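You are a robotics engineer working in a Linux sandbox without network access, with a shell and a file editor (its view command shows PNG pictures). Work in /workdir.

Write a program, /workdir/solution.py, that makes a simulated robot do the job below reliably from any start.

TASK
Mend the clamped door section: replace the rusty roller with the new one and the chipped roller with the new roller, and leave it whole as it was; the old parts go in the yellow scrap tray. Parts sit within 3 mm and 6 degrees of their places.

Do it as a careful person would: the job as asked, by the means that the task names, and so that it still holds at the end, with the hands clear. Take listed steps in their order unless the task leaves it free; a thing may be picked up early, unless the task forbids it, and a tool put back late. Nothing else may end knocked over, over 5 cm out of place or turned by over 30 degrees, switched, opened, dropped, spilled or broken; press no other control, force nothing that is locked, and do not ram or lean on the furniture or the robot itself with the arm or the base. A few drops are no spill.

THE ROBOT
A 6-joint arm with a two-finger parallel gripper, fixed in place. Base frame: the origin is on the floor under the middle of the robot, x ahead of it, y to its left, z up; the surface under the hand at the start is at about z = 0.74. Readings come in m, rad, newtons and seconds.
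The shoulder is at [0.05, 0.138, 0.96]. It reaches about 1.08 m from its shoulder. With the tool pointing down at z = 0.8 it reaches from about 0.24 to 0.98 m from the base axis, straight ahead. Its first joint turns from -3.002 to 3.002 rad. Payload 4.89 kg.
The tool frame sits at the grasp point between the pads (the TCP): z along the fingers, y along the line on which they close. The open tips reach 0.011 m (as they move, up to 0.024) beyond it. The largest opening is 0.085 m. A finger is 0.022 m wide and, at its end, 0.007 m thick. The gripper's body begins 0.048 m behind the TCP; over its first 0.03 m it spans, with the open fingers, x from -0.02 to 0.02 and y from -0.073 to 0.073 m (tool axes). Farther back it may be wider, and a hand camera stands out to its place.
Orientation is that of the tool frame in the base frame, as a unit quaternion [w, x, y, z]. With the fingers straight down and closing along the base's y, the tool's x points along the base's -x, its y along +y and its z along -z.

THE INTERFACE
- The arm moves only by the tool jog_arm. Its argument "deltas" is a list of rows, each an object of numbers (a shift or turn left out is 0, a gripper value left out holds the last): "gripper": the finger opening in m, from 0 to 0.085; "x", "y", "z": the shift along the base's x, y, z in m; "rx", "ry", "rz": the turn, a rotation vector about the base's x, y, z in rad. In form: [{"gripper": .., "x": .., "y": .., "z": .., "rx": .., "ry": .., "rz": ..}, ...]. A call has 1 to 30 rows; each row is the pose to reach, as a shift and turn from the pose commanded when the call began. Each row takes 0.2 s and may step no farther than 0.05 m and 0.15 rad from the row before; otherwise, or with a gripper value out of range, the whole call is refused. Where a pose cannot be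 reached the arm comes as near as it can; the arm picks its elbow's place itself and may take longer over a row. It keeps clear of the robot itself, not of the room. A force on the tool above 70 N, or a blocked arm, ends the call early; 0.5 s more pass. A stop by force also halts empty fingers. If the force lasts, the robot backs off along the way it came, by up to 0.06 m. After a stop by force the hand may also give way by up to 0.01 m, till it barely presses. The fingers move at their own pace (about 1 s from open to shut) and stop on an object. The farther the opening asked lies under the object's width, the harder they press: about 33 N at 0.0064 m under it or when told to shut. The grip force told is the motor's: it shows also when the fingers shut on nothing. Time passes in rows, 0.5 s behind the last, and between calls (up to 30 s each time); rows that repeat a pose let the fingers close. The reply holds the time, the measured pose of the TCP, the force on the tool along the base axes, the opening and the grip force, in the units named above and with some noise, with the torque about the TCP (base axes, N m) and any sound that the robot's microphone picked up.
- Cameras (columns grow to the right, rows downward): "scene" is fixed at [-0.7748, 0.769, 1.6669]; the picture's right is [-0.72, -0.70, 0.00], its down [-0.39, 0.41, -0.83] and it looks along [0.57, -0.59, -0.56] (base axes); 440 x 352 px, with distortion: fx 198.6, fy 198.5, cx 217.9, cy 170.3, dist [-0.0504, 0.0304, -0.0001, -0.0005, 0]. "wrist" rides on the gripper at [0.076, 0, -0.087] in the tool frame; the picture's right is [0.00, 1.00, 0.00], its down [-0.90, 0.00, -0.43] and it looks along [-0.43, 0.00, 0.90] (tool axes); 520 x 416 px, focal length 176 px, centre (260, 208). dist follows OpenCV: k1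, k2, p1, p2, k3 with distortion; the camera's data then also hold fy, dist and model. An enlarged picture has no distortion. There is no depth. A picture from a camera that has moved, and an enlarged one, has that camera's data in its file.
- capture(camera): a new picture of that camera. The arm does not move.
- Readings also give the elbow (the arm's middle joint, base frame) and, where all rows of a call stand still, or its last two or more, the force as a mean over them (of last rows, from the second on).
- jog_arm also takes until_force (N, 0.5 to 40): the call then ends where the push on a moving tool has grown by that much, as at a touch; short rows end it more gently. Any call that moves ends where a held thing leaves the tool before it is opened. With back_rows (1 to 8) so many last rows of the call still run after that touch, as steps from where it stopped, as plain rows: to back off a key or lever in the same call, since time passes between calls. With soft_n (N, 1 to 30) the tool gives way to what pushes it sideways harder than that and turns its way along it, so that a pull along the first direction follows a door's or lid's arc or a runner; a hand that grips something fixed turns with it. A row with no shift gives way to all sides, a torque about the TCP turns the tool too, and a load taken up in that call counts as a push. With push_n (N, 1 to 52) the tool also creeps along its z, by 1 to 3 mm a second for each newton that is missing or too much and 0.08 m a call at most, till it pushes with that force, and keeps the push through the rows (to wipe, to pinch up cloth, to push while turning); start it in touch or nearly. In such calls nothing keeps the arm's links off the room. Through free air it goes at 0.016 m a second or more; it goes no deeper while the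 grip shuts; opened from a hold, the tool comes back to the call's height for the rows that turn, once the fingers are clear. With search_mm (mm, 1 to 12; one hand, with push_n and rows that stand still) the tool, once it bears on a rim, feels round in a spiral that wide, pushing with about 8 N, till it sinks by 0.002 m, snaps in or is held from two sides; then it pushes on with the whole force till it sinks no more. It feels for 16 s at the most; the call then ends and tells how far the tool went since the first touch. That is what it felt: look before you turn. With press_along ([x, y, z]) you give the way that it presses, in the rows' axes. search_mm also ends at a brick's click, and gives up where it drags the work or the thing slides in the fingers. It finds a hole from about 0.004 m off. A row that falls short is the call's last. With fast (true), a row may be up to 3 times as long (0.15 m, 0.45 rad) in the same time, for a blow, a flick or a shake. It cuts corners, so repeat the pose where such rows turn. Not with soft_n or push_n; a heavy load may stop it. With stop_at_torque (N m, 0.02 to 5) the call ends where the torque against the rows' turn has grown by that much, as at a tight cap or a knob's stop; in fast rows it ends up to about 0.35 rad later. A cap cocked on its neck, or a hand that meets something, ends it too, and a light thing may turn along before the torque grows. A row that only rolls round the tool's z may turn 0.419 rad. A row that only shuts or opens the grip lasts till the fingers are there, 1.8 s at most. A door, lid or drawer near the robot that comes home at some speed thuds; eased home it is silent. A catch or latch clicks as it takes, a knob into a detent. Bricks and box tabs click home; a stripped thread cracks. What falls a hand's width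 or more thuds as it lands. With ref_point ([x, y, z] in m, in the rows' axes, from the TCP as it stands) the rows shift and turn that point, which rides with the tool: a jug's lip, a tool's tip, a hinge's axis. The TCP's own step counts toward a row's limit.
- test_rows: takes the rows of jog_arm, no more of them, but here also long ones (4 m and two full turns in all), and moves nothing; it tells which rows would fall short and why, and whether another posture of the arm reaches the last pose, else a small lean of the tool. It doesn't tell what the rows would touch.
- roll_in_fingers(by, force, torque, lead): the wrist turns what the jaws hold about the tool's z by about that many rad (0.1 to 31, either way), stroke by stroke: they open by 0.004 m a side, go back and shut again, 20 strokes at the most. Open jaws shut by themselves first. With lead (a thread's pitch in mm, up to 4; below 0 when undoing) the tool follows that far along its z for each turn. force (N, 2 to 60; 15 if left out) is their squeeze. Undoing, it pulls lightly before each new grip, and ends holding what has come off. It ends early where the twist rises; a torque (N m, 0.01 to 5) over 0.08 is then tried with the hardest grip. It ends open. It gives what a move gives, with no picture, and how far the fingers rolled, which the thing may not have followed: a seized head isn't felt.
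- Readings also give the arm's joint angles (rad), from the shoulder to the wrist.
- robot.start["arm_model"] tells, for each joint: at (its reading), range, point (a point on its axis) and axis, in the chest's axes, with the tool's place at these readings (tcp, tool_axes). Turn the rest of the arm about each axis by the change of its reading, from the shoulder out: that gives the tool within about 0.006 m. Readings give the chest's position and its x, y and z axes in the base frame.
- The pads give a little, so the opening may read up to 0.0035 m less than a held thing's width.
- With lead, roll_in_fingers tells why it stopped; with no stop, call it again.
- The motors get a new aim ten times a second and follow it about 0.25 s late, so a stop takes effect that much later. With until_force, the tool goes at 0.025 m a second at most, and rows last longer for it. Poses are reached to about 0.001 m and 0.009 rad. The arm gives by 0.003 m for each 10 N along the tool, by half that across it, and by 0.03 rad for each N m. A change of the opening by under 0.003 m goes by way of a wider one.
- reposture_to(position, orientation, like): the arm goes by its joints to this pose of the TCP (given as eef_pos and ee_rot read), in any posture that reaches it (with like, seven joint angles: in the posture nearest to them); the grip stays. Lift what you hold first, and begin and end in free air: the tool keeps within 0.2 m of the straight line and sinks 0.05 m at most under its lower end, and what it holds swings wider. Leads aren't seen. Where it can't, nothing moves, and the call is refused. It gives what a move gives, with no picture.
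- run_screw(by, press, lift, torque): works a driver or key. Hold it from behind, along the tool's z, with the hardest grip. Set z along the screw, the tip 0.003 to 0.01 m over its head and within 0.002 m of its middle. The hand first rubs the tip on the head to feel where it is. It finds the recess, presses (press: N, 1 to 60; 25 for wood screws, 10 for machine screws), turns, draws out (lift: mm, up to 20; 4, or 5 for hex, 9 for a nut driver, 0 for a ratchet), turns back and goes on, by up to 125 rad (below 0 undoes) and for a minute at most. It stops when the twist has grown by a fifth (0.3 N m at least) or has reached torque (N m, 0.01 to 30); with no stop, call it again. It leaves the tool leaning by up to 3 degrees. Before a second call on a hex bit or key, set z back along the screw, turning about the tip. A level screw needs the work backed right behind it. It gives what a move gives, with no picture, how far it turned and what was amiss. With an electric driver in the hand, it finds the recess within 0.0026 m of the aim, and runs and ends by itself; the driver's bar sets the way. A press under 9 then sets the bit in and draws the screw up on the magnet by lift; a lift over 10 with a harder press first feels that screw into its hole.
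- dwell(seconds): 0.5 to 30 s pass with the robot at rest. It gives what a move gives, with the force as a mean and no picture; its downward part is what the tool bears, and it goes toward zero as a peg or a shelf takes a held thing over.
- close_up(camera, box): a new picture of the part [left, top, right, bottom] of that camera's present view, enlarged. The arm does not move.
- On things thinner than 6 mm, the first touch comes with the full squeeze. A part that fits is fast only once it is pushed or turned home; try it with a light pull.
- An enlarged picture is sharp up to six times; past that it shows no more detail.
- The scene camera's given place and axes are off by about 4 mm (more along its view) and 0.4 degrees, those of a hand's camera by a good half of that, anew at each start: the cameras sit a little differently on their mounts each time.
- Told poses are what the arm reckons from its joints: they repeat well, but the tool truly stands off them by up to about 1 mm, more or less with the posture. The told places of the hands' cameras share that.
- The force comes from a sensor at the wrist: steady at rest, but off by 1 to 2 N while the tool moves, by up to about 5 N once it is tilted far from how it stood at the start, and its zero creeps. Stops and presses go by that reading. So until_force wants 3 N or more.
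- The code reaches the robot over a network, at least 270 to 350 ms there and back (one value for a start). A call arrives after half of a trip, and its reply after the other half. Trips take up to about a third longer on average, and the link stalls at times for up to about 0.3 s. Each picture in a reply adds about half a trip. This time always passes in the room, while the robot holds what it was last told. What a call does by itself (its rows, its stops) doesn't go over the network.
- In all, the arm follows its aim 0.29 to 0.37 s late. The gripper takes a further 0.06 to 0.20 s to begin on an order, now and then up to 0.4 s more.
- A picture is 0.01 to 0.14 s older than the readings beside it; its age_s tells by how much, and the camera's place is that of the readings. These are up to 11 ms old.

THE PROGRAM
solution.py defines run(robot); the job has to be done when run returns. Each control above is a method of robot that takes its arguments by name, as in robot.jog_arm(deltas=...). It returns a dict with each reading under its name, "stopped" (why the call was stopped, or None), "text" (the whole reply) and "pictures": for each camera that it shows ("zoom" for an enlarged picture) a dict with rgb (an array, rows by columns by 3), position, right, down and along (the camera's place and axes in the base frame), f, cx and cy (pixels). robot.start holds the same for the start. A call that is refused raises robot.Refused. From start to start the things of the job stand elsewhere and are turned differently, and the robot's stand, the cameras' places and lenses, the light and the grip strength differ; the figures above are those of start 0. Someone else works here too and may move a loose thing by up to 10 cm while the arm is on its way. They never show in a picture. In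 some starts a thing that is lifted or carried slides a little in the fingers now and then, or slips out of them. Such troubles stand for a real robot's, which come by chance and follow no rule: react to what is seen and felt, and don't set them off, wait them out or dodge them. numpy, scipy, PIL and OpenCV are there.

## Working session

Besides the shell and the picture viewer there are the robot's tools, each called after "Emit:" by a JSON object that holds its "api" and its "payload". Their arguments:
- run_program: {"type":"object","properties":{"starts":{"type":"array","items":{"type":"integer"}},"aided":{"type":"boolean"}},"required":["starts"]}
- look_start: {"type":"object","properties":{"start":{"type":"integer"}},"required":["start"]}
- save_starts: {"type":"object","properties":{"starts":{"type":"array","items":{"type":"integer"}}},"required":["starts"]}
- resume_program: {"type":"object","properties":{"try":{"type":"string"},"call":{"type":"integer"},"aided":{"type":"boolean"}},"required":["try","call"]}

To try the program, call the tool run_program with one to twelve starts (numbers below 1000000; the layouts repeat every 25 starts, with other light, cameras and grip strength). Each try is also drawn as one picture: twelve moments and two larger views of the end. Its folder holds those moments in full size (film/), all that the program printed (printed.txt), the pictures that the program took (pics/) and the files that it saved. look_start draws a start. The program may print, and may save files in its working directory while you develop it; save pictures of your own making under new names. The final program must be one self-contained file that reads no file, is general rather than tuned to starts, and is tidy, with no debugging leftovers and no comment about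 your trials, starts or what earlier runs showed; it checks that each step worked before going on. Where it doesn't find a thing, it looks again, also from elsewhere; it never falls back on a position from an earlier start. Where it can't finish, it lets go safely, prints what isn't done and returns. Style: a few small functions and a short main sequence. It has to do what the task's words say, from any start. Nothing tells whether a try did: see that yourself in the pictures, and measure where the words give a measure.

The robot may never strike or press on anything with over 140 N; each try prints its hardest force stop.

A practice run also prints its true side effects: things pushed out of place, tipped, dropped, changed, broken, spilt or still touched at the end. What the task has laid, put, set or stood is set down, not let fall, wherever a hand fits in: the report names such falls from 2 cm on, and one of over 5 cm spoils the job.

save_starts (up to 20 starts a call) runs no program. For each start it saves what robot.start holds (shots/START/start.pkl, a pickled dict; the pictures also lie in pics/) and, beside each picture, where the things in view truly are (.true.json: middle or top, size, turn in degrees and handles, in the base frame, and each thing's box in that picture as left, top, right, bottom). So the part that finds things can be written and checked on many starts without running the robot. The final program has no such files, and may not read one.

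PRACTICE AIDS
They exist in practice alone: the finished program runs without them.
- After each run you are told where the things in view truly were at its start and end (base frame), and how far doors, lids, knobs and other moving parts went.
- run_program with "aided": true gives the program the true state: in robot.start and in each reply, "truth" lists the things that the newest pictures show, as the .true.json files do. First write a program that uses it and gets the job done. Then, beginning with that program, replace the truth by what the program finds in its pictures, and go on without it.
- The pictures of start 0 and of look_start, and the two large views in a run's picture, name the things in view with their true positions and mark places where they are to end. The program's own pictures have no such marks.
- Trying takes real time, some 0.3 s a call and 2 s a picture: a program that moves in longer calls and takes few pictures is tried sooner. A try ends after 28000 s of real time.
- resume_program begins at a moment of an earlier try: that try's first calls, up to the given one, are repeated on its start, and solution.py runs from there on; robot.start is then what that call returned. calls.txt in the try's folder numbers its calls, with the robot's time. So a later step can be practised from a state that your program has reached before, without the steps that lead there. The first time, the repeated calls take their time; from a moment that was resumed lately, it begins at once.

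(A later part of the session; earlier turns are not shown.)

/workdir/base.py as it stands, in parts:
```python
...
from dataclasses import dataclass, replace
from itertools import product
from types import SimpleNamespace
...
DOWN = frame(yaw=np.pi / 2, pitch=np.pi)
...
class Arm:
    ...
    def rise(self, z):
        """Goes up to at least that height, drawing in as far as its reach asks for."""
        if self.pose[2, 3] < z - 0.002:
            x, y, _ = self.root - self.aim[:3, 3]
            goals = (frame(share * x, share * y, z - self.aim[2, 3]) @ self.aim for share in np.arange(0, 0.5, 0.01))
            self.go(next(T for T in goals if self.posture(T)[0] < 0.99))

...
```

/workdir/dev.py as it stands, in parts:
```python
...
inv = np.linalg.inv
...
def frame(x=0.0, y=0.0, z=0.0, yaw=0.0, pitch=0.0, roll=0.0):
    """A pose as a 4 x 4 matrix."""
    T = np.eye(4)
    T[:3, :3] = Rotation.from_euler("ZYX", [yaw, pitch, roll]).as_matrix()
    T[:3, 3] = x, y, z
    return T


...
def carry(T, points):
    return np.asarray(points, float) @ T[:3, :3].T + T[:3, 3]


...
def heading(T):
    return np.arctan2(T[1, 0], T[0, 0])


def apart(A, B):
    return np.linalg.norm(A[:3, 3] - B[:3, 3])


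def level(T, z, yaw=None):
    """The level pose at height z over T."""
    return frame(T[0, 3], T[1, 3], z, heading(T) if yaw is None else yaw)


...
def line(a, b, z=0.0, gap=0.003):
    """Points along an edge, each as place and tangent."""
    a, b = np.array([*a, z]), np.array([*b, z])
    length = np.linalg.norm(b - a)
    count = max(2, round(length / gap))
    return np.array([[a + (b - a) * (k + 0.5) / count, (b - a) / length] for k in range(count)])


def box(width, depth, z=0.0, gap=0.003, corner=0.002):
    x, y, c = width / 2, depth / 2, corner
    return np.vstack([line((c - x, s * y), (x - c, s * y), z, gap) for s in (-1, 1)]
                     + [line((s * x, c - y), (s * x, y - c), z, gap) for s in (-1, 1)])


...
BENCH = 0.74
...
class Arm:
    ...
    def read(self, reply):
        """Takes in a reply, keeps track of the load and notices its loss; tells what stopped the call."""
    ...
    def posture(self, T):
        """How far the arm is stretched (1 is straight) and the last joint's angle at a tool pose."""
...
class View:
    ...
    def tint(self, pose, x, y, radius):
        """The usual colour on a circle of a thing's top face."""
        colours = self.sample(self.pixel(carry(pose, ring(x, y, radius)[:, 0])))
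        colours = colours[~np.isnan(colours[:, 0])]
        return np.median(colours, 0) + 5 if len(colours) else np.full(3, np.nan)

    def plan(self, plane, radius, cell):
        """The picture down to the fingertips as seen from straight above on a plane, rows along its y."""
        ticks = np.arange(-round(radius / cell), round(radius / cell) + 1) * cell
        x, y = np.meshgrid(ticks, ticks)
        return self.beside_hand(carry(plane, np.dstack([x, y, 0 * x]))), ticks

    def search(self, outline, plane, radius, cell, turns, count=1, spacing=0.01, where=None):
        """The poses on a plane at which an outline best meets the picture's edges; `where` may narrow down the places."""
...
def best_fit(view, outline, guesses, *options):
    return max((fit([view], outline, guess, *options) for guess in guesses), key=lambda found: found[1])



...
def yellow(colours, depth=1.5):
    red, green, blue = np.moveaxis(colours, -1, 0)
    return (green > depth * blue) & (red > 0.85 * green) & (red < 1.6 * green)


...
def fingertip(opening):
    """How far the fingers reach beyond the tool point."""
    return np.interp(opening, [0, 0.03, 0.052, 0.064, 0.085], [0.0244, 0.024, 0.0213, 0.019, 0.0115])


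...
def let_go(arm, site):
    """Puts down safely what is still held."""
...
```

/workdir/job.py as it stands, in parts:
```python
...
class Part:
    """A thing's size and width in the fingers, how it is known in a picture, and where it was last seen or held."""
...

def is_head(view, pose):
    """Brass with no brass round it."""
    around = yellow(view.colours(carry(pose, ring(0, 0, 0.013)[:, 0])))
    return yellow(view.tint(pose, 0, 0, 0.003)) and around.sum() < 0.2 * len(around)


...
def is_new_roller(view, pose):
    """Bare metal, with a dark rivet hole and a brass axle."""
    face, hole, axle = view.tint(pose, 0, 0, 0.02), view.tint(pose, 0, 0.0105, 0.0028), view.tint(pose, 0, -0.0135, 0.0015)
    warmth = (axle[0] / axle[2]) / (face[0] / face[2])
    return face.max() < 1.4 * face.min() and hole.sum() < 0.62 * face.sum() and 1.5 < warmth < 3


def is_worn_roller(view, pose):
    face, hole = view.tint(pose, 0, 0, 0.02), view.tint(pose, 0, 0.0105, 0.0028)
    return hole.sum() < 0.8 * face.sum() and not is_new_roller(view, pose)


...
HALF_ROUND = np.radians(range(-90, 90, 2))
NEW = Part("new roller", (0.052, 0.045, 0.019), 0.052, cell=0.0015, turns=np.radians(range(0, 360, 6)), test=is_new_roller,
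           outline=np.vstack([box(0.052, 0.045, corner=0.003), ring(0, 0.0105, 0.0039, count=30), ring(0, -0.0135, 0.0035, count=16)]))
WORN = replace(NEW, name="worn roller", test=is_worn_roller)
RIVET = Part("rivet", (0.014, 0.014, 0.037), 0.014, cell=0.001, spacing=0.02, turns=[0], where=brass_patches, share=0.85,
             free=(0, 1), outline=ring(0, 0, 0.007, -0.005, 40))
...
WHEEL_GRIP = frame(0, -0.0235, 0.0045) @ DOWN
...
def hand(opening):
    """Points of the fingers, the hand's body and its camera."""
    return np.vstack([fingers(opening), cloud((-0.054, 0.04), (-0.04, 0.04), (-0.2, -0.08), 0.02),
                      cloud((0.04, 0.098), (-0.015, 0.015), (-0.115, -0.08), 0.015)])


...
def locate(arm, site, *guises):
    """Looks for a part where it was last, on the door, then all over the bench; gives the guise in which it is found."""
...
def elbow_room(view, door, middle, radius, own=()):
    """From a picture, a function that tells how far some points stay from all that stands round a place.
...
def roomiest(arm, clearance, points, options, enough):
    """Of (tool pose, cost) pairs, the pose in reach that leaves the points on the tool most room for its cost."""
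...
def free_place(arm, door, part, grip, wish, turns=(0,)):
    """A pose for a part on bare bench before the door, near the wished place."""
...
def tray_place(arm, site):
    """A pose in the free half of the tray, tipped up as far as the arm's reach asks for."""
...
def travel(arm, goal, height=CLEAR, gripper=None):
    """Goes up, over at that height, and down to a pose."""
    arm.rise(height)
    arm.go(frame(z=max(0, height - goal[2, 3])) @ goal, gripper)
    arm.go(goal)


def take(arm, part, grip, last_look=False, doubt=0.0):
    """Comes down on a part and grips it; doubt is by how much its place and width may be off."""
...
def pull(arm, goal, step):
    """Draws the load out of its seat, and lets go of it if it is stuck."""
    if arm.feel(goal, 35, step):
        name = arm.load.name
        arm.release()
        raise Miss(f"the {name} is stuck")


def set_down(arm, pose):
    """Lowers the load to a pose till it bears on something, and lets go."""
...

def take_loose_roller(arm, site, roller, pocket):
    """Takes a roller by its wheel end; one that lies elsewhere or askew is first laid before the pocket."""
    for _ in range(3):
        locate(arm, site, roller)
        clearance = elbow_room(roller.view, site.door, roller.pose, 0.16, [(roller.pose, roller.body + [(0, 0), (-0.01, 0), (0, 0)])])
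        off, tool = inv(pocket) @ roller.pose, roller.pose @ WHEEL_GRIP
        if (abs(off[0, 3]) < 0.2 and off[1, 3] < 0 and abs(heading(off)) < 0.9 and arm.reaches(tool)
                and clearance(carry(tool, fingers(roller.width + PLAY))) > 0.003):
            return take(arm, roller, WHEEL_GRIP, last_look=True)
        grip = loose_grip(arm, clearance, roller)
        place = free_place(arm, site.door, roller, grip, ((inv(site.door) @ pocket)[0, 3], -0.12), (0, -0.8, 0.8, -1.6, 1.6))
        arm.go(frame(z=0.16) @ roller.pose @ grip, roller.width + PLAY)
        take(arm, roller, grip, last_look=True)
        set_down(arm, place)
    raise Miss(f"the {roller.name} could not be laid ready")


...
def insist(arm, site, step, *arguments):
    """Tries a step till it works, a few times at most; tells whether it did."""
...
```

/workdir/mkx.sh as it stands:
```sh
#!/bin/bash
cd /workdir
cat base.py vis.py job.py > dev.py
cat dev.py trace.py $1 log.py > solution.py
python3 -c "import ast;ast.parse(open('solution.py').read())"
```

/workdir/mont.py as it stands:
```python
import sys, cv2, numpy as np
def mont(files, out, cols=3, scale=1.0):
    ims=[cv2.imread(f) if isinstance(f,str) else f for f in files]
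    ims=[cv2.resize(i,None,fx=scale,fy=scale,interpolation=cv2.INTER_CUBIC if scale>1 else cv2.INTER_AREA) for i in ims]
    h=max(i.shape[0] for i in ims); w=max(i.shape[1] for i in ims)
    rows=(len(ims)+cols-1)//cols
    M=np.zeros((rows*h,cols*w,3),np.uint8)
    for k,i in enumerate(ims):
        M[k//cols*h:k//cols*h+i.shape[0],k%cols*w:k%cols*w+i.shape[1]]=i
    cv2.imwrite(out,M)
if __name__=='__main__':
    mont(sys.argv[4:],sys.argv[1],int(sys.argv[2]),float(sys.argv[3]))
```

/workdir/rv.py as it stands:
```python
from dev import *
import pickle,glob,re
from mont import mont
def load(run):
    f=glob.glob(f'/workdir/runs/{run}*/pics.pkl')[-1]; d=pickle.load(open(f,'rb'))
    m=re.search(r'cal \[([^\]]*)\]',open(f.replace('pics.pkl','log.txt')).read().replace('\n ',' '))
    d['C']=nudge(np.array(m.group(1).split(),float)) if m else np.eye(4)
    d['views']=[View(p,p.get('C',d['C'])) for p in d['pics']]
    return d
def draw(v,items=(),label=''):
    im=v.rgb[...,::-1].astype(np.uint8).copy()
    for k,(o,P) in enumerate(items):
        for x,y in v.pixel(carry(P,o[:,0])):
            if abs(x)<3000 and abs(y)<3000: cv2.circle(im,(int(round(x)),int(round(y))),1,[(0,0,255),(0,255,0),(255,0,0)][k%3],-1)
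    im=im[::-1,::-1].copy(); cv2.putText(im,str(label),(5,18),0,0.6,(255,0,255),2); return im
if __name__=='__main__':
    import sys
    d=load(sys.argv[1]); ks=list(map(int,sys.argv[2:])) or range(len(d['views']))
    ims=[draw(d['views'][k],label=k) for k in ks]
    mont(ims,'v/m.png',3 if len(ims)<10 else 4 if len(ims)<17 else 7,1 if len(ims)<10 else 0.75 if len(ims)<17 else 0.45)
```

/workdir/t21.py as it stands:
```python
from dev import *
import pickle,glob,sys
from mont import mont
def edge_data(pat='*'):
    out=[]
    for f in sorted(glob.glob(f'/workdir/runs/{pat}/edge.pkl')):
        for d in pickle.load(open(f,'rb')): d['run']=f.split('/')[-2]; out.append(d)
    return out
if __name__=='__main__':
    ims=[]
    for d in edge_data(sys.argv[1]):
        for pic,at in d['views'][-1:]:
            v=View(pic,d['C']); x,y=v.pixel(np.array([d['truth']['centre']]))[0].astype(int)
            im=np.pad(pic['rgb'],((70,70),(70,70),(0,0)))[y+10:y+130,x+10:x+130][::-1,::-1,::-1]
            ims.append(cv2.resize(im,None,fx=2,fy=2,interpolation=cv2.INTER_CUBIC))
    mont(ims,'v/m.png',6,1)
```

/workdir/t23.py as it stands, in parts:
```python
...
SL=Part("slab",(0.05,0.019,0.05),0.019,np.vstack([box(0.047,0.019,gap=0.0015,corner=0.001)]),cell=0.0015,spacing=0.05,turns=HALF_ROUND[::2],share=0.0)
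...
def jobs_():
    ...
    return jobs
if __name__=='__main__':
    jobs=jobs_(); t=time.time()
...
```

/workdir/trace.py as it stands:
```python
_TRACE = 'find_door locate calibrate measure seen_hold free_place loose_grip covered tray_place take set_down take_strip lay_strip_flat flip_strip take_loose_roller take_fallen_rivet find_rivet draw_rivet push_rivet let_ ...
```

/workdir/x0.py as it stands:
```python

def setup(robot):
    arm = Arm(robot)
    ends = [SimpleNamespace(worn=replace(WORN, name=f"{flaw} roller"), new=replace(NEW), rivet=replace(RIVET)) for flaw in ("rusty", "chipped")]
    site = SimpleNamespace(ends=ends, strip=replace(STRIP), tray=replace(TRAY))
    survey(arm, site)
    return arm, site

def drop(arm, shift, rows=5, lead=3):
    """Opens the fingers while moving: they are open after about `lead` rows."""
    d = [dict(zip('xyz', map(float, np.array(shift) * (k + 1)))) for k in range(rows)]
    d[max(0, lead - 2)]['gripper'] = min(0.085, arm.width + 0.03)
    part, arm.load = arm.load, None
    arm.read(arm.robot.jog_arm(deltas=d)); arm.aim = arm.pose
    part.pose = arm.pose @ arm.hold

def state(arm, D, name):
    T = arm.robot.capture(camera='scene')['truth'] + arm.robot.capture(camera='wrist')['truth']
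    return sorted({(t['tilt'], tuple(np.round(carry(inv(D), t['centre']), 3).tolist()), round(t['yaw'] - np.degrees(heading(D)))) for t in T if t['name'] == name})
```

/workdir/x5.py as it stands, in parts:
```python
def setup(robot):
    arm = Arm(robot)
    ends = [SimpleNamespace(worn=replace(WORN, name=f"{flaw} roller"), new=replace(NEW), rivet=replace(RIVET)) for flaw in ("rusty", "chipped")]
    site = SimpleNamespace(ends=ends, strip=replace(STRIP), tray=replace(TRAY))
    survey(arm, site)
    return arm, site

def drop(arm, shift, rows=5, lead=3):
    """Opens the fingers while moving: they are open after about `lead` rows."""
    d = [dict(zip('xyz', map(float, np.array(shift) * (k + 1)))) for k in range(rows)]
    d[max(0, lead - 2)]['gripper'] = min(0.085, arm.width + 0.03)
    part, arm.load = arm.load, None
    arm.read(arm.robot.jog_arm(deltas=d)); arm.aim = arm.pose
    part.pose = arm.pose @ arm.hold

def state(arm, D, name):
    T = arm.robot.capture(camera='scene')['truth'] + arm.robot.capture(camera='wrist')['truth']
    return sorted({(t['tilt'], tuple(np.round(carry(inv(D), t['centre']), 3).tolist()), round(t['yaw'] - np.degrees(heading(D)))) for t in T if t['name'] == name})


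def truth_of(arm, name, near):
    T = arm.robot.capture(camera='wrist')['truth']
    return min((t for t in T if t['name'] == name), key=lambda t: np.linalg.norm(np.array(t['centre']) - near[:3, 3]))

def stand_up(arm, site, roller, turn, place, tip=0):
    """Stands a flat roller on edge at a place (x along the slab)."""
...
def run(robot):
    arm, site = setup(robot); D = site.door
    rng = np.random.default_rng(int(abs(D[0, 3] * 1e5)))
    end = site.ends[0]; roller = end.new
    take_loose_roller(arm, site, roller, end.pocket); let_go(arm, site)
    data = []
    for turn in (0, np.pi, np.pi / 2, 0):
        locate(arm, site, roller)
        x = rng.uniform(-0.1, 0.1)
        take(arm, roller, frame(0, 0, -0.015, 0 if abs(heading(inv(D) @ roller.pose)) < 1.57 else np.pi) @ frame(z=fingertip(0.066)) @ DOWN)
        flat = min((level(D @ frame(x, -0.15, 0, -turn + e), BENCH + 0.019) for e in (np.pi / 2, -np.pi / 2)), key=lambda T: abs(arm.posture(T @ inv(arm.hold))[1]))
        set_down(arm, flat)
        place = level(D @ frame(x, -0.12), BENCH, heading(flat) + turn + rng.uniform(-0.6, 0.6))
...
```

```bash
cd /workdir && cat > t24.py <<'E'
from t21 import *
R=pickle.load(open('t23.pkl','rb'))
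for r in R:
    for x in r:
        ok=x['s']>0.75 and x['bey']<0.6 and x['isl']>0.55
        if (x['d']>0.016 and ok) or (x['d']<0.016 and (not ok or x['isl']<0.8)):
            print('T' if x['d']<0.016 else 'F',x['tag'],np.round(carry(inv(x['D']),x['P'][:3,3])[:2],2),*['%s %.2f'%(k,x[k]) for k in ('d','s','bey','isl','ends')],np.round(x['tint'],2), 'off %.2f'%apart(x['P'],x['at']))
E
python3 t24.py
```

```text
T 169rus0 [-0.1  -0.15] d 0.00 s 0.93 bey 0.46 isl 0.59 ends 0.95 [0.56 0.38 0.3 ] off 0.10
F 169rus0 [-0.1  -0.17] d 0.02 s 0.94 bey 0.44 isl 0.62 ends 0.88 [0.6  0.4  0.32] off 0.09
F 169rus0 [-0.26 -0.08] d 0.18 s 0.80 bey 0.36 isl 0.62 ends 0.92 [0.6  0.48 0.35] off 0.18
F 169rus0 [-0.29 -0.09] d 0.21 s 0.92 bey 0.59 isl 0.59 ends 0.73 [0.92 0.72 0.5 ] off 0.21
T 169rus2 [-0.03 -0.15] d 0.00 s 0.97 bey 0.32 isl 0.77 ends 1.00 [0.61 0.41 0.33] off 0.11
F 169rus2 [-0.26 -0.06] d 0.25 s 0.79 bey 0.39 isl 0.76 ends 0.99 [0.57 0.46 0.32] off 0.22
T 169rus2 [-0.03 -0.15] d 0.00 s 0.88 bey 0.56 isl 0.74 ends 0.99 [0.58 0.39 0.3 ] off 0.11
F 169rus2 [-0.05 -0.23] d 0.08 s 0.95 bey 0.50 isl 0.63 ends 0.03 [0.83 0.85 0.86] off 0.18
F 169rus2 [-0.   -0.23] d 0.08 s 0.92 bey 0.50 isl 0.62 ends 0.08 [0.84 0.86 0.87] off 0.17
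T 170chi0 [-0.08 -0.15] d 0.00 s 0.90 bey 0.28 isl 0.67 ends 0.95 [0.42 0.43 0.46] off 0.11
F 170chi0 [-0.26 -0.08] d 0.20 s 0.86 bey 0.20 isl 0.56 ends 0.87 [0.6  0.48 0.34] off 0.20
F 170chi3 [-0.04 -0.43] d 0.28 s 0.85 bey 0.21 isl 0.79 ends 0.22 [0.26 0.27 0.27] off 0.17
F 172new0 [-0.26 -0.06] d 0.18 s 0.77 bey 0.17 isl 0.73 ends 0.95 [0.56 0.45 0.34] off 0.17
F 172new0 [-0.11 -0.33] d 0.21 s 0.76 bey 0.56 isl 0.77 ends 0.78 [0.36 0.36 0.36] off 0.21
F 172new0 [-0.18 -0.33] d 0.23 s 0.76 bey 0.00 isl 0.70 ends 0.24 [0.77 0.77 0.77] off 0.23
F 172new3 [-0.26 -0.07] d 0.23 s 0.88 bey 0.15 isl 0.68 ends 0.94 [0.56 0.45 0.32] off 0.13
T 172new3 [-0.04 -0.12] d 0.00 s 0.78 bey 0.30 isl 0.78 ends 0.98 [0.72 0.65 0.42] off 0.14
F 172new3 [0.26 0.07] d 0.35 s 0.98 bey 0.42 isl 0.73 ends 0.16 [0.81 0.65 0.22] off 0.22
F 172new3 [0.25 0.05] d 0.34 s 0.86 bey 0.15 isl 0.70 ends 0.18 [0.89 0.73 0.23] off 0.23
T 172new2 [-0.   -0.12] d 0.00 s 0.89 bey 0.35 isl 0.77 ends 0.96 [0.99 1.02 1.06] off 0.13
T 172new2 [-0.   -0.12] d 0.00 s 0.83 bey 0.36 isl 0.66 ends 0.99 [1.07 1.1  1.15] off 0.13
F 172new2 [-0.05 -0.34] d 0.23 s 0.79 bey 0.19 isl 0.71 ends 0.00 [0.39 0.4  0.4 ] off 0.22
F 172new0 [ 0.02 -0.14] d 0.03 s 0.78 bey 0.33 isl 0.70 ends 0.94 [0.77 0.81 0.84] off 0.12
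T 172new0 [ 0.04 -0.11] d 0.01 s 0.77 bey 0.68 isl 0.59 ends 0.24 [0.74 0.77 0.78] off 0.16
T 172new0 [ 0.04 -0.11] d 0.00 s 0.81 bey 0.51 isl 0.59 ends 0.51 [0.76 0.8  0.8 ] off 0.12
F 172new0 [-0.03 -0.33] d 0.23 s 0.77 bey 0.37 isl 0.70 ends 0.00 [0.37 0.37 0.38] off 0.22
T 173new0 [ 0.03 -0.13] d 0.01 s 0.89 bey 0.37 isl 0.62 ends 0.92 [1.18 1.22 1.28] off 0.16
T 173new0 [ 0.03 -0.13] d 0.01 s 0.88 bey 0.42 isl 0.72 ends 0.57 [1.16 1.16 1.26] off 0.10
F 173new0 [-0.08 -0.34] d 0.24 s 0.79 bey 0.00 isl 0.69 ends 0.00 [0.69 0.68 0.67] off 0.24
F 163_24 [-0.1   0.05] d 0.20 s 0.80 bey 0.27 isl 0.75 ends 0.98 [0.17 0.14 0.11] off 0.21
F 163_25 [-0.07  0.05] d 0.22 s 0.83 bey 0.41 isl 0.73 ends 0.97 [0.98 1.02 1.07] off 0.09
T 163_25 [-0.31  0.07] d 0.01 s 0.80 bey 0.58 isl 0.64 ends 0.39 [0.73 0.77 0.78] off 0.17
F 163_26 [-0.44  0.02] d 0.15 s 0.76 bey 0.13 isl 0.65 ends 0.77 [0.31 0.31 0.31] off 0.13
F 163_26 [-0.17 -0.03] d 0.15 s 0.85 bey 0.46 isl 0.75 ends 0.22 [1.05 1.04 1.05] off 0.20
F 163_26 [-0.54  0.08] d 0.25 s 0.82 bey 0.50 isl 0.79 ends 0.00 [0.75 0.78 0.81] off 0.21
F 163_27 [-0.2  -0.14] d 0.22 s 0.76 bey 0.19 isl 0.72 ends 0.99 [1.06 1.09 1.14] off 0.14
F 163_38 [-0.07  0.05] d 0.22 s 0.76 bey 0.56 isl 0.63 ends 1.00 [1.24 1.27 1.32] off 0.18
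F 163_38 [-0.1   0.05] d 0.20 s 0.82 bey 0.58 isl 0.69 ends 0.98 [0.2  0.17 0.13] off 0.16
F 163_39 [0.06 0.05] d 0.36 s 0.75 bey 0.53 isl 0.71 ends 0.95 [0.12 0.1  0.08] off 0.22
T 163_39 [-0.3   0.06] d 0.00 s 0.86 bey 0.44 isl 0.76 ends 0.71 [0.72 0.75 0.76] off 0.16
F 163_40 [-0.41  0.19] d 0.17 s 0.78 bey 0.46 isl 0.72 ends 0.68 [1.09 1.07 1.06] off 0.13
F 163_40 [-0.17 -0.03] d 0.15 s 1.00 bey 0.49 isl 0.70 ends 0.01 [1.43 1.42 1.52] off 0.20
F 163_40 [-0.54  0.08] d 0.25 s 0.79 bey 0.50 isl 0.80 ends 0.00 [0.76 0.79 0.81] off 0.21
F 163_41 [-0.07  0.24] d 0.28 s 0.76 bey 0.14 isl 0.56 ends 0.93 [1.03 1.08 1.12] off 0.14
T 163_46 [-0.3   0.06] d 0.00 s 0.92 bey 0.13 isl 0.69 ends 0.45 [0.7  0.74 0.76] off 0.17
F 163_46 [0.  0.2] d 0.33 s 0.76 bey 0.50 isl 0.56 ends 0.96 [0.53 0.52 0.51] off 0.18
F 163_47 [-0.26 -0.06] d 0.13 s 0.77 bey 0.28 isl 0.71 ends 0.80 [0.66 0.64 0.63] off 0.10
T 163_47 [-0.3   0.06] d 0.00 s 0.88 bey 0.44 isl 0.77 ends 0.87 [0.71 0.75 0.76] off 0.17
F 163_47 [-0.07  0.05] d 0.22 s 0.78 bey 0.46 isl 0.73 ends 0.95 [0.86 0.89 0.93] off 0.14
F 163_47 [-0.01 -0.21] d 0.39 s 0.78 bey 0.41 isl 0.72 ends 0.08 [0.82 0.82 0.82] off 0.23
F 163_49 [-0.69 -0.04] d 0.41 s 0.80 bey 0.42 isl 0.56 ends 0.49 [0.33 0.49 0.69] off 0.19
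T 163_49 [-0.29  0.05] d 0.01 s 0.72 bey 0.23 isl 0.37 ends 0.96 [0.76 0.8  0.83] off 0.23
F 163_50 [0.16 0.21] d 0.48 s 0.76 bey 0.54 isl 0.61 ends 0.99 [1.25 1.24 1.23] off 0.07
F 163_50 [0.31 0.05] d 0.61 s 1.00 bey 0.29 isl 0.65 ends 0.69 [0.46 0.47 0.49] off 0.17
F 163_51 [ 0.01 -0.21] d 0.40 s 0.85 bey 0.45 isl 0.72 ends 0.08 [0.71 0.72 0.72] off 0.23
F 163_51 [ 0.04 -0.21] d 0.43 s 0.78 bey 0.44 isl 0.66 ends 0.11 [0.69 0.69 0.69] off 0.20
```

```bash
cd /workdir && cat > t25.py <<'E'
from t23 import *
TH=float(sys.argv[1]); SH=float(sys.argv[2])
def lone_things(plan):
    edges=~(ndimage.gaussian_gradient_magnitude(np.log(plan.mean(2)+20),0.7)<0.035)*1.0
    near,far=(ndimage.uniform_filter(edges,n)*n*n for n in (44,62))
    return (near>TH*far)&(near>60)
S2=replace(SL,where=lone_things,share=SH,outline=box(0.047,0.019,gap=0.0015,corner=0.001))
def one2(job):
    v,at,c,yaw,tag,D=job; part=S2
    found=[best_fit(v, part.outline, [g @ frame(y=j * part.cell) for j in (0, -2, 2)], 2 * part.cell, part.free) for g in v.search(part.outline, at, 0.22, part.cell, part.turns, 6, part.spacing, part.where)]
    return [(P,s) for P,s in found if s>SH]
if __name__=='__main__':
    jobs=jobs_()
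    with Pool(2) as p: R=p.map(one2,jobs)
    n=[0,0,0,0]
    for (v,at,c,yaw,tag,D),r in zip(jobs,R):
        off=np.linalg.norm(at[:2,3]-c[:2]); r=sorted(r,key=lambda x:apart(x[0],at))
        hit=bool(r) and np.linalg.norm(r[0][0][:2,3]-c[:2])<0.02
        if off<0.03: n[0]+=hit; n[1]+=1
        elif off<0.18: n[2]+=hit; n[3]+=1
        f=['%.2f(%.2f %.2f)o%.2f'%(s,*carry(inv(D),P[:3,3])[:2],apart(P,at)) for P,s in r if np.linalg.norm(P[:2,3]-c[:2])>0.02]
        if f or (not hit and off<0.18): print(tag,'off%.2f'%off,hit,*f)
    print(n)
E
python3 t25.py 0.75 0.75
```

```text
169rus0 off0.09 False 0.86(-0.16 -0.24)o0.02
169rus0 off0.10 False 0.90(-0.16 -0.25)o0.04 0.81(-0.10 -0.17)o0.08
169rus0 off0.00 True 0.77(-0.16 -0.23)o0.11 0.80(-0.26 -0.08)o0.18
169rus3 off0.06 True 0.87(0.15 -0.24)o0.15 0.85(-0.15 -0.24)o0.16
169rus3 off0.00 True 0.89(-0.15 -0.24)o0.16 0.89(0.14 -0.23)o0.18
169rus2 off0.11 True 0.78(0.14 -0.03)o0.18
169rus2 off0.11 False 0.86(-0.07 -0.03)o0.10 0.91(0.16 -0.03)o0.13
169rus2 off0.01 True 0.88(-0.15 -0.24)o0.15 0.88(0.13 -0.23)o0.18
170chi0 off0.11 False 0.85(-0.17 -0.25)o0.03
170chi0 off0.00 True 0.82(-0.16 -0.24)o0.12 0.85(-0.26 -0.08)o0.20
170chi3 off0.11 False 0.90(-0.16 -0.25)o0.08
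170chi3 off0.12 False 0.81(-0.08 -0.25)o0.07 0.85(-0.15 -0.25)o0.14 0.87(0.14 -0.25)o0.16
170chi3 off0.00 True 0.85(-0.16 -0.24)o0.14
172new0 off0.07 True 0.77(-0.26 -0.06)o0.17
172new2 off0.12 False
172new2 off0.12 False
172new0 off0.15 False 0.78(0.02 -0.14)o0.12
173new0 off0.16 False
173new0 off0.11 False
163_25 off0.16 False 0.83(-0.07 0.05)o0.09 0.83(-0.27 0.05)o0.13
163_26 off0.05 True 0.76(-0.44 0.02)o0.13
163_27 off0.24 False 0.86(-0.18 -0.23)o0.16
163_28 off0.23 False 0.87(-0.16 -0.22)o0.09 0.83(-0.29 -0.09)o0.12
163_34 off0.62 False 0.81(0.32 0.07)o0.03
163_37 off0.62 False 0.87(0.32 0.04)o0.00
163_38 off0.06 True 0.75(-0.08 0.16)o0.18
163_39 off0.16 False 0.87(-0.27 0.05)o0.13 0.75(0.06 0.05)o0.22
163_41 off0.30 False 0.81(-0.14 0.18)o0.16
163_42 off0.24 False 0.75(-0.18 -0.23)o0.16
163_43 off0.38 False 0.77(-0.15 -0.24)o0.16
163_44 off0.63 False 0.84(0.33 0.04)o0.02
163_45 off0.67 False 0.89(0.18 -0.23)o0.16
163_46 off0.17 False
163_47 off0.17 False 0.77(-0.16 -0.03)o0.02 0.78(-0.26 -0.06)o0.10
163_48 off0.21 False 0.80(-0.51 0.30)o0.19 0.87(-0.35 0.31)o0.25
163_50 off0.47 False 0.81(0.37 0.28)o0.24
163_51 off0.48 False 0.79(0.31 0.02)o0.16
163_53 off0.81 False 0.82(0.34 0.02)o0.19
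[np.int64(21), 21, np.int64(17), 32]
```

```bash
cd /workdir && python3 - <<'E'
s=open('t25.py').read()
s=s.replace("    return [(P,s) for P,s in found if s>SH]","    return [(P,s) for P,s in found if s>SH and is_slab(v,P)]")
s=s.replace("S2=replace","""def is_slab(view,pose):
    def shown(*ends): return view.edges(np.vstack([line(a,b) for a,b in ends]),pose,0.005)[2].mean()
    return all(shown(*(((s*0.047,y),(s*0.07,y)) for y in (-0.0095,0.0095)))<0.65<shown(((s*0.0235,-0.008),(s*0.0235,0.008))) for s in (-1,1)) and not yellow(view.tint(pose,0,0,0.035),1.3)
S2=replace""")
open('t25.py','w').write(s)
E
python3 t25.py 0.72 0.75
```

```text
169rus0 off0.10 False 0.80(-0.10 -0.17)o0.08
169rus0 off0.00 True 0.80(-0.26 -0.08)o0.18
170chi0 off0.00 True 0.85(-0.26 -0.08)o0.20
170chi3 off0.11 False
170chi3 off0.12 False
172new0 off0.07 True 0.77(-0.26 -0.06)o0.17
172new2 off0.12 False
172new2 off0.12 False
172new0 off0.15 False 0.78(0.02 -0.14)o0.12
172new0 off0.11 False
173new0 off0.16 False
173new0 off0.11 False
163_25 off0.16 False 0.83(-0.07 0.05)o0.09
163_26 off0.05 True 0.76(-0.44 0.02)o0.13
163_39 off0.16 False 0.75(0.06 0.05)o0.22
163_40 off0.05 True 0.78(-0.41 0.19)o0.13
163_44 off0.63 False 0.79(0.15 0.22)o0.23
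163_46 off0.17 False
163_47 off0.17 False 0.77(-0.26 -0.06)o0.10
163_50 off0.47 False 0.76(0.16 0.21)o0.07
[np.int64(21), 21, np.int64(19), 32]
```

```bash
cd /workdir && python3 - <<'E'
s=open('job.py').read()
s=s.replace('''def is_head(view, pose):''','''def lone_things(plan):
    """Where a plan shows something of a roller's size with little but plain bench round it."""
    edges = 1.0 - (ndimage.gaussian_gradient_magnitude(np.log(plan.mean(2) + 20), 0.7) < 0.035)
    near, far = (ndimage.uniform_filter(edges, cells) * cells ** 2 for cells in (44, 62))
    return (near > 0.72 * far) & (near > 60)


def is_head(view, pose):''')
s=s.replace('''def is_worn_roller(view, pose):
    face, hole = view.tint(pose, 0, 0, 0.02), view.tint(pose, 0, 0.0105, 0.0028)
    return hole.sum() < 0.8 * face.sum() and not is_new_roller(view, pose)
''','''def is_worn_roller(view, pose, rusty):
    face, hole = view.tint(pose, 0, 0, 0.02), view.tint(pose, 0, 0.0105, 0.0028)
    return hole.sum() < 0.8 * face.sum() and (face[0] > 1.4 * face[2]) == rusty and not is_new_roller(view, pose)


def is_on_edge(view, pose):
    """A narrow face outside the tray whose long edges stop at both ends."""
    def shown(*lines):
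        return view.edges(np.vstack(lines), pose, 0.005)[2].mean()

    return not yellow(view.tint(pose, 0, 0, 0.035), 1.3) and all(
        shown(*(line((2 * x, y), (3 * x, y)) for y in (-0.0095, 0.0095))) < 0.65 < shown(line((x, -0.008), (x, 0.008)))
        for x in (-0.0235, 0.0235))
''')
s=s.replace('''WORN = replace(NEW, name="worn roller", test=is_worn_roller)
''','''RUSTY = replace(NEW, name="rusty roller", test=partial(is_worn_roller, rusty=True))
CHIPPED = replace(NEW, name="chipped roller", test=partial(is_worn_roller, rusty=False))
ON_EDGE = Part("roller on edge", (0.06, 0.019, 0.05), 0.019, cell=0.0015, turns=HALF_ROUND[::2], where=lone_things, share=0.75,
               test=is_on_edge, outline=box(0.047, 0.019, gap=0.0015, corner=0.001))
''')
s=s.replace('''def take_loose_roller(arm, site, roller, pocket):
    """Takes a roller by its wheel end; one that lies elsewhere or askew is first laid before the pocket."""
    for _ in range(3):
        locate(arm, site, roller)
''','''def find_roller(arm, site, roller):
    """Finds a loose roller; where none lies flat, one that stands on edge is laid over on free bench."""
    try:
        locate(arm, site, roller)
    except Miss:
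        standing = locate(arm, site, replace(ON_EDGE, pose=roller.pose))
        clearance = elbow_room(standing.view, site.door, standing.pose, 0.16, [(standing.pose, standing.body)])
        options = [(standing.pose @ frame(yaw=turn) @ DOWN, 0) for turn in (-np.pi / 2, np.pi / 2)]
        grip = inv(standing.pose) @ roomiest(arm, clearance, hand(0.045), options, 0.012)
        roller.pose = free_place(arm, site.door, standing, grip, (0, -0.12))
        take(arm, standing, grip, doubt=0.005)
        set_down(arm, roller.pose @ frame(z=-0.008, roll=0.8))
        locate(arm, site, roller)


def take_loose_roller(arm, site, roller, pocket):
    """Takes a roller by its wheel end; one that lies elsewhere or askew is first laid before the pocket."""
    for _ in range(3):
        find_roller(arm, site, roller)
''')
s=s.replace('''    ends = [SimpleNamespace(worn=replace(WORN, name=f"{flaw} roller"), new=replace(NEW), rivet=replace(RIVET))
            for flaw in ("rusty", "chipped")]
''','''    ends = [SimpleNamespace(worn=replace(worn), new=replace(NEW), rivet=replace(RIVET)) for worn in (RUSTY, CHIPPED)]
''')
open('job.py','w').write(s)
s=open('base.py').read()
s=s.replace("from itertools import product","from functools import partial\nfrom itertools import product")
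open('base.py','w').write(s)
for f in ('x0.py','x3.py','x5.py'):
    s=open(f).read()
    s=s.replace('worn=replace(WORN, name=f"{flaw} roller"), new=replace(NEW), rivet=replace(RIVET)) for flaw in ("rusty", "chipped")]','worn=replace(w), new=replace(NEW), rivet=replace(RIVET)) for w in (RUSTY, CHIPPED)]')
    open(f,'w').write(s)
s=open('trace.py').read().replace("take_loose_roller","find_roller take_loose_roller"); open('trace.py','w').write(s)
E
cat x0.py > x6.py; cat >> x6.py <<'E'

def run(robot):
    arm, site = setup(robot); D = site.door
    rng = np.random.default_rng(int(abs(D[0, 3] * 1e5)))
    end = site.ends[0]
    insist(arm, site, park_strip); insist(arm, site, park_rivet, end)
    place = tray_place(arm, site)
    take(arm, end.worn, WHEEL_GRIP)
    pull(arm, end.pocket @ frame(y=-0.045) @ inv(arm.hold), 0.003)
    travel(arm, frame(z=0.08) @ place @ inv(arm.hold))
    drop(arm, (0, 0, 0), 4); robot.dwell(seconds=2)
    print(state(arm, site.tray.pose, 'rusty roller'))
    if D[0, 3] > 0.66:
        insist(arm, site, scrap_roller, end)
        print(state(arm, site.tray.pose, 'rusty roller'))
    arm.rise(1.0)
E
./mkx.sh x6.py
```

```text
(no output)
```

Emit:
{"api": "run_program", "payload": {"starts": [171,173], "aided": true}}

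```text
start 171: the program ran to its end; ended at 145 s after 65 calls; force stops 0; side effects: none; picture: runs/035_start171/film.png
truly, at the start (base frame, m): new roller middle [0.473, 0.704, 0.749], turned -123.0 degrees; new roller middle [0.479, 0.275, 0.749], turned 134.0 degrees; cover strip middle [0.64, 0.4, 0.799], turned -45.0 degrees; rusty roller middle [0.516, 0.509, 0.777], turned -45.0 degrees; chipped roller middle [0.749, 0.275, 0.777], turned -45.0 degrees; yellow scrap tray top [0.884, 0.137, 0.744], turned -63.0 degrees
truly, at the end (base frame, m): new roller middle [0.473, 0.704, 0.749], turned -123.0 degrees; new roller middle [0.479, 0.275, 0.749], turned 134.0 degrees; push rivet middle [0.757, 0.283, 0.784], turned -45.0 degrees; cover strip middle [0.69, 0.11, 0.747], turned -45.0 degrees; rusty roller middle [0.88, 0.134, 0.753], turned 31.0 degrees; chipped roller middle [0.749, 0.275, 0.777], turned -45.0 degrees; yellow scrap tray top [0.885, 0.137, 0.744], turned -63.0 degrees; rusty roller wheel middle [0.887, 0.123, 0.753], turned to 1.1 degrees (shut 0.0, open 360.0); yellow scrap tray middle [0.885, 0.137, 0.755], turned -63.0 degrees; chipped roller wheel middle [0.74, 0.266, 0.777], turned to 0.0 degrees (shut 0.0, open 360.0); seal box middle [1.181, 0.361, 0.782], turned -49.0 degrees
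truly, parts that move: rusty roller wheel turns from 0 (shut) to 360 (open) degrees: 0 at the start, 0 to 1.1 on the way, 1.1 at the end; chipped roller wheel turns from 0 (shut) to 360 (open) degrees: 0 at the start, 0 to 0 on the way, 0 at the end; new roller wheel turns from 0 (shut) to 360 (open) degrees: 0 at the start, 0 to 0 on the way, 0 at the end; new roller wheel turns from 0 (shut) to 360 (open) degrees: 0 at the start, 0 to 0 on the way, 0 at the end; new roller wheel turns from 0 (shut) to 360 (open) degrees: 0 at the start, 0 to 0 on the way, 0 at the end
[(0, (0.002, -0.006, -0.017), 94)]

start 173: the program ran to its end; ended at 252 s after 114 calls; force stops 0; side effects: none; picture: runs/035_start173/film.png
truly, at the start (base frame, m): new roller middle [0.617, 0.733, 0.749], turned -151.0 degrees; new roller middle [0.534, 0.768, 0.749], turned 40.0 degrees; cover strip middle [0.675, 0.506, 0.799], turned -45.0 degrees; rusty roller middle [0.551, 0.615, 0.777], turned -45.0 degrees; chipped roller middle [0.785, 0.381, 0.777], turned -45.0 degrees; yellow scrap tray top [0.953, 0.293, 0.744], turned -8.0 degrees; rusty roller wheel middle [0.542, 0.605, 0.777], turned to 0.0 degrees (shut 0.0, open 360.0)
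truly, at the end (base frame, m): new roller middle [0.617, 0.733, 0.749], turned -151.0 degrees; new roller middle [0.534, 0.768, 0.749], turned 40.0 degrees; push rivet middle [0.792, 0.389, 0.784], turned -45.0 degrees; cover strip middle [0.513, 0.343, 0.747], turned -45.0 degrees; rusty roller middle [0.949, 0.262, 0.753], turned -9.0 degrees; chipped roller middle [0.785, 0.381, 0.777], turned -45.0 degrees; yellow scrap tray top [0.955, 0.293, 0.744], turned -9.0 degrees; rusty roller wheel middle [0.947, 0.248, 0.753], turned to 1.6 degrees (shut 0.0, open 360.0); yellow scrap tray middle [0.955, 0.293, 0.755], turned -9.0 degrees; chipped roller wheel middle [0.775, 0.372, 0.777], turned to 0.0 degrees (shut 0.0, open 360.0)
truly, parts that move: rusty roller wheel turns from 0 (shut) to 360 (open) degrees: 0 at the start, 0 to 1.6 on the way, 1.6 at the end; chipped roller wheel turns from 0 (shut) to 360 (open) degrees: 0 at the start, 0 to 0 on the way, 0 at the end; new roller wheel turns from 0 (shut) to 360 (open) degrees: 0 at the start, 0 to 0 on the way, 0 at the end; new roller wheel turns from 0 (shut) to 360 (open) degrees: 0 at the start, 0 to 0 on the way, 0 at the end; new roller wheel turns from 0 (shut) to 360 (open) degrees: 0 at the start, 0 to 0 on the way, 0 at the end
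[(0, (0.003, 0.017, -0.017), -8)]
[(0, (0.0, -0.033, -0.017), 0)]
```

```bash
cd /workdir && python3 - <<'E'
s=open('x5.py').read()
i=s.index('def run(robot):')
s=s[:i]+'''def upset(arm, site, roller, rng):
    D = site.door; turn = rng.choice([0, 0, np.pi, np.pi / 2])
    locate(arm, site, roller)
    mid = frame(0, 0, -0.015) @ frame(z=fingertip(0.066)) @ DOWN
    spot_ = free_place(arm, D, replace(roller, size=(0.09, 0.09, 0.019)), mid, (rng.uniform(-0.2, 0.2), -0.12))
    take(arm, roller, frame(0, 0, -0.015, 0 if abs(heading(inv(D) @ roller.pose)) < 1.57 else np.pi) @ frame(z=fingertip(0.066)) @ DOWN)
    flat = min((spot_ @ frame(yaw=-turn + e) for e in (np.pi / 2, -np.pi / 2)), key=lambda T: abs(arm.posture(T @ inv(arm.hold))[1]))
    set_down(arm, flat)
    stand_up(arm, site, roller, turn, level(spot_, BENCH, heading(flat) + turn + rng.uniform(-0.8, 0.8)), 0.3 * (turn == 0) * rng.choice([-1, 1]))
    t = truth_of(arm, roller.name, spot_); print(roller.name, round(turn, 1), t['tilt'], t['foot_top_z'])
    roller.pose = frame(*rng.uniform(-0.06, 0.06, 2)) @ spot_

def run(robot):
    arm, site = setup(robot); D = site.door
    rng = np.random.default_rng(int(abs(D[0, 3] * 1e5)))
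    insist(arm, site, park_strip)
    for end in site.ends:
        insist(arm, site, park_rivet, end)
        if end is site.ends[1]:
            take(arm, end.worn, WHEEL_GRIP)
            pull(arm, end.pocket @ frame(y=-0.045) @ inv(arm.hold), 0.003)
            let_go(arm, site); upset(arm, site, end.worn, rng)
        if not insist(arm, site, scrap_roller, end): return
        if end is site.ends[1]:
            take_loose_roller(arm, site, end.new, end.pocket); let_go(arm, site); upset(arm, site, end.new, rng)
        if not insist(arm, site, insert_roller, end): return
        insist(arm, site, refit_rivet, end)
    print('ok'); arm.rise(1.0)
'''
open('x7.py','w').write(s)
E
./mkx.sh x7.py
```

```text
(no output)
```

Emit:
{"api": "run_program", "payload": {"starts": [175,176,177], "aided": true}}

```text
start 175: the program ran to its end; ended at 343 s after 159 calls; force stops 0; side effects: none; picture: runs/036_start175/film.png
truly, at the start (base frame, m): new roller middle [0.463, 0.593, 0.749], turned -2.0 degrees; new roller middle [0.496, 0.736, 0.749], turned 108.0 degrees; cover strip middle [0.675, 0.506, 0.799], turned -45.0 degrees; rusty roller middle [0.551, 0.615, 0.777], turned -45.0 degrees; chipped roller middle [0.785, 0.381, 0.777], turned -45.0 degrees; yellow scrap tray top [0.966, 0.304, 0.744], turned -31.0 degrees; new roller wheel middle [0.463, 0.58, 0.749], turned to 0.0 degrees (shut 0.0, open 360.0); rusty roller wheel middle [0.542, 0.605, 0.777], turned to 0.0 degrees (shut 0.0, open 360.0); chipped roller wheel middle [0.775, 0.372, 0.777], turned to 0.0 degrees (shut 0.0, open 360.0)
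truly, at the end (base frame, m): new roller middle [0.463, 0.593, 0.749], turned -2.0 degrees; new roller middle [0.551, 0.615, 0.777], turned -45.0 degrees; push rivet middle [0.419, 0.678, 0.763], turned -46.0 degrees; cover strip middle [0.513, 0.344, 0.747], turned -45.0 degrees; rusty roller middle [0.982, 0.331, 0.753], turned -32.0 degrees; chipped roller middle [0.804, 0.274, 0.749], turned -87.0 degrees; yellow scrap tray top [0.966, 0.304, 0.744], turned -31.0 degrees; chipped roller wheel middle [0.791, 0.273, 0.749], turned to 0.1 degrees (shut 0.0, open 360.0); yellow scrap tray middle [0.966, 0.304, 0.755], turned -31.0 degrees; rusty roller wheel middle [0.975, 0.319, 0.753], turned to 0.0 degrees (shut 0.0, open 360.0); new roller wheel middle [0.542, 0.606, 0.777], turned to -4.5 degrees (shut 0.0, open 360.0); new roller wheel middle [0.463, 0.58, 0.749], turned to 0.0 degrees (shut 0.0, open 360.0); leaflet middle [0.744, 0.737, 0.875], turned -46.0 degrees
truly, parts that move: new roller wheel turns from 0 (shut) to 360 (open) degrees: 0 at the start, 0 to 0 on the way, 0 at the end; rusty roller wheel turns from 0 (shut) to 360 (open) degrees: 0 at the start, 0 to 0 on the way, 0 at the end; chipped roller wheel turns from 0 (shut) to 360 (open) degrees: 0 at the start, 0 to 0.1 on the way, 0.1 at the end; new roller wheel turns from 0 (shut) to 360 (open) degrees: 0 at the start, 0 to 0 on the way, 0 at the end; new roller wheel turns from 0 (shut) to 360 (open) degrees: 0 at the start, 0 to 0 on the way, 0 at the end; new roller wheel turns from 0 (shut) to 360 (open) degrees: 0.2 at the start, 0.2 to 0.2 on the way, 0.2 at the end; new roller wheel turns from 0 (shut) to 360 (open) degrees: 0.2 at the start, 0.2 to 0.2 on the way, 0.2 at the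 end; new roller wheel turns from 0 (shut) to 360 (open) degrees: 0.4 at the start, 0.4 to 0.4 on the way, 0.4 at the end
CRASH <run_path>.Miss: the chipped roller is not in the fingers

start 176: the program ran to its end; ended at 791 s after 358 calls; force stops 0; side effects: none; picture: runs/036_start176/film.png
truly, at the start (base frame, m): new roller middle [0.464, 0.772, 0.749], turned 149.0 degrees; new roller middle [0.564, 0.753, 0.749], turned -135.0 degrees; cover strip middle [0.64, 0.541, 0.799], turned -45.0 degrees; rusty roller middle [0.516, 0.65, 0.777], turned -45.0 degrees; chipped roller middle [0.749, 0.417, 0.777], turned -45.0 degrees; yellow scrap tray top [0.944, 0.396, 0.744], turned -50.0 degrees
truly, at the end (base frame, m): new roller middle [0.464, 0.772, 0.749], turned 149.0 degrees; new roller middle [0.516, 0.65, 0.777], turned -45.0 degrees; cover strip middle [0.477, 0.378, 0.747], turned -45.0 degrees; rusty roller middle [0.967, 0.414, 0.753], turned -50.0 degrees; chipped roller middle [0.584, 0.441, 0.763], turned -166.0 degrees; leaflet middle [0.829, 0.774, 0.875], turned -53.0 degrees; new roller wheel middle [0.471, 0.784, 0.749], turned to 0.0 degrees (shut 0.0, open 360.0); grease tub middle [0.516, 0.997, 0.775], turned -33.0 degrees; shim box middle [0.665, 1.047, 0.762], turned -50.0 degrees
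truly, parts that move: chipped roller wheel turns from 0 (shut) to 360 (open) degrees: 0 at the start, 0 to 0 on the way, 0 at the end; rusty roller wheel turns from 0 (shut) to 360 (open) degrees: 0 at the start, 0 to 1.4 on the way, 1.4 at the end; new roller wheel turns from 0 (shut) to 360 (open) degrees: 0 at the start, 0 to 0 on the way, 0 at the end; new roller wheel turns from 0 (shut) to 360 (open) degrees: 0 at the start, 0 to 0 on the way, 0 at the end; new roller wheel turns from 0 (shut) to 360 (open) degrees: 0 at the start, 0 to 11.8 on the way, 0 at the end; new roller wheel turns from 0 (shut) to 360 (open) degrees: 10.1 at the start, 10.1 to 10.1 on the way, 10.1 at the end; new roller wheel turns from 0 (shut) to 360 (open) degrees: 11.9 at the start, 11.9 to 11.9 on the way, 11.9 at the end; new roller wheel turns from 0 (shut) to 360 (open) degrees: 11.9 at the start, 11.9 to 11.9 on the way, 11.9 at the end
Miss: the cover strip slipped out of the fingers
Miss: the rusty roller slipped out of the fingers
Miss: the new roller is not where it was
chipped roller 3.1 90 [0.74, 0.785]
Miss: the chipped roller is not where it was
Miss: the place is out of reach
Miss: the chipped roller is not where it was
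Miss: the place is out of reach
Miss: the place is out of reach
Miss: the place is out of reach

start 177: the program ran to its end; ended at 734 s after 330 calls; force stops 5, the hardest at 97 N; side effects: none; picture: runs/036_start177/film.png
truly, at the start (base frame, m): new roller middle [0.708, 0.649, 0.749], turned 87.0 degrees; new roller middle [0.555, 0.708, 0.749], turned -154.0 degrees; cover strip middle [0.711, 0.4, 0.799], turned -45.0 degrees; rusty roller middle [0.587, 0.509, 0.777], turned -45.0 degrees; chipped roller middle [0.82, 0.275, 0.777], turned -45.0 degrees; yellow scrap tray top [0.905, 0.134, 0.744], turned -73.0 degrees; rusty roller wheel middle [0.577, 0.499, 0.777], turned to 0.0 degrees (shut 0.0, open 360.0)
truly, at the end (base frame, m): new roller middle [0.708, 0.649, 0.749], turned 87.0 degrees; new roller middle [0.587, 0.509, 0.777], turned -45.0 degrees; push rivet middle [0.453, 0.572, 0.763], turned -45.0 degrees; cover strip middle [0.548, 0.238, 0.747], turned -45.0 degrees; rusty roller middle [0.935, 0.145, 0.753], turned -73.0 degrees; chipped roller middle [0.592, 0.363, 0.763], turned -153.0 degrees; yellow scrap tray top [0.905, 0.134, 0.744], turned -73.0 degrees; chipped roller wheel middle [0.592, 0.363, 0.776], turned to -0.0 degrees (shut 0.0, open 360.0); new roller wheel middle [0.577, 0.5, 0.777], turned to 30.9 degrees (shut 0.0, open 360.0); rusty roller wheel middle [0.922, 0.141, 0.753], turned to 0.0 degrees (shut 0.0, open 360.0); yellow scrap tray middle [0.905, 0.134, 0.755], turned -73.0 degrees; leaflet middle [0.943, 0.635, 0.875], turned -46.0 degrees; new roller wheel middle [0.721, 0.648, 0.749], turned to 0.0 degrees (shut 0.0, open 360.0)
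truly, parts that move: rusty roller wheel turns from 0 (shut) to 360 (open) degrees: 0 at the start, 0 to 0 on the way, 0 at the end; chipped roller wheel turns from 0 (shut) to 360 (open) degrees: 0 at the start, 0 to 0 on the way, -0 at the end; new roller wheel turns from 0 (shut) to 360 (open) degrees: 0 at the start, 0 to 0 on the way, 0 at the end; new roller wheel turns from 0 (shut) to 360 (open) degrees: 0 at the start, 0 to 0 on the way, 0 at the end; new roller wheel turns from 0 (shut) to 360 (open) degrees: 0 at the start, -0.1 to 31 on the way, 30.9 at the end; new roller wheel turns from 0 (shut) to 360 (open) degrees: 30.9 at the start, 30.9 to 30.9 on the way, 30.9 at the end
Miss: the new roller has slid in the fingers
chipped roller 3.1 90 [0.74, 0.785]
Miss: the chipped roller is not where it was
Miss: stopped in row 4: the force on the tool passed its limit at 70 N (the readings are from after the stop); the commanded pose is now the measured one
Miss: stopped in row 4: the force on the tool passed its limit at 72 N (the readings are from after the stop); the commanded pose is now the measured one
Miss: stopped in row 4: the force on the tool passed its limit at 92 N (the readings are from after the stop); the commanded pose is now the measured one
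Miss: stopped in row 4: the force on the tool passed its limit at 97 N (the readings are from after the stop); the commanded pose is now the measured one
Miss: stopped in row 4: the force on the tool passed its limit at 96 N (the readings are from after the stop); the commanded pose is now the measured one
```

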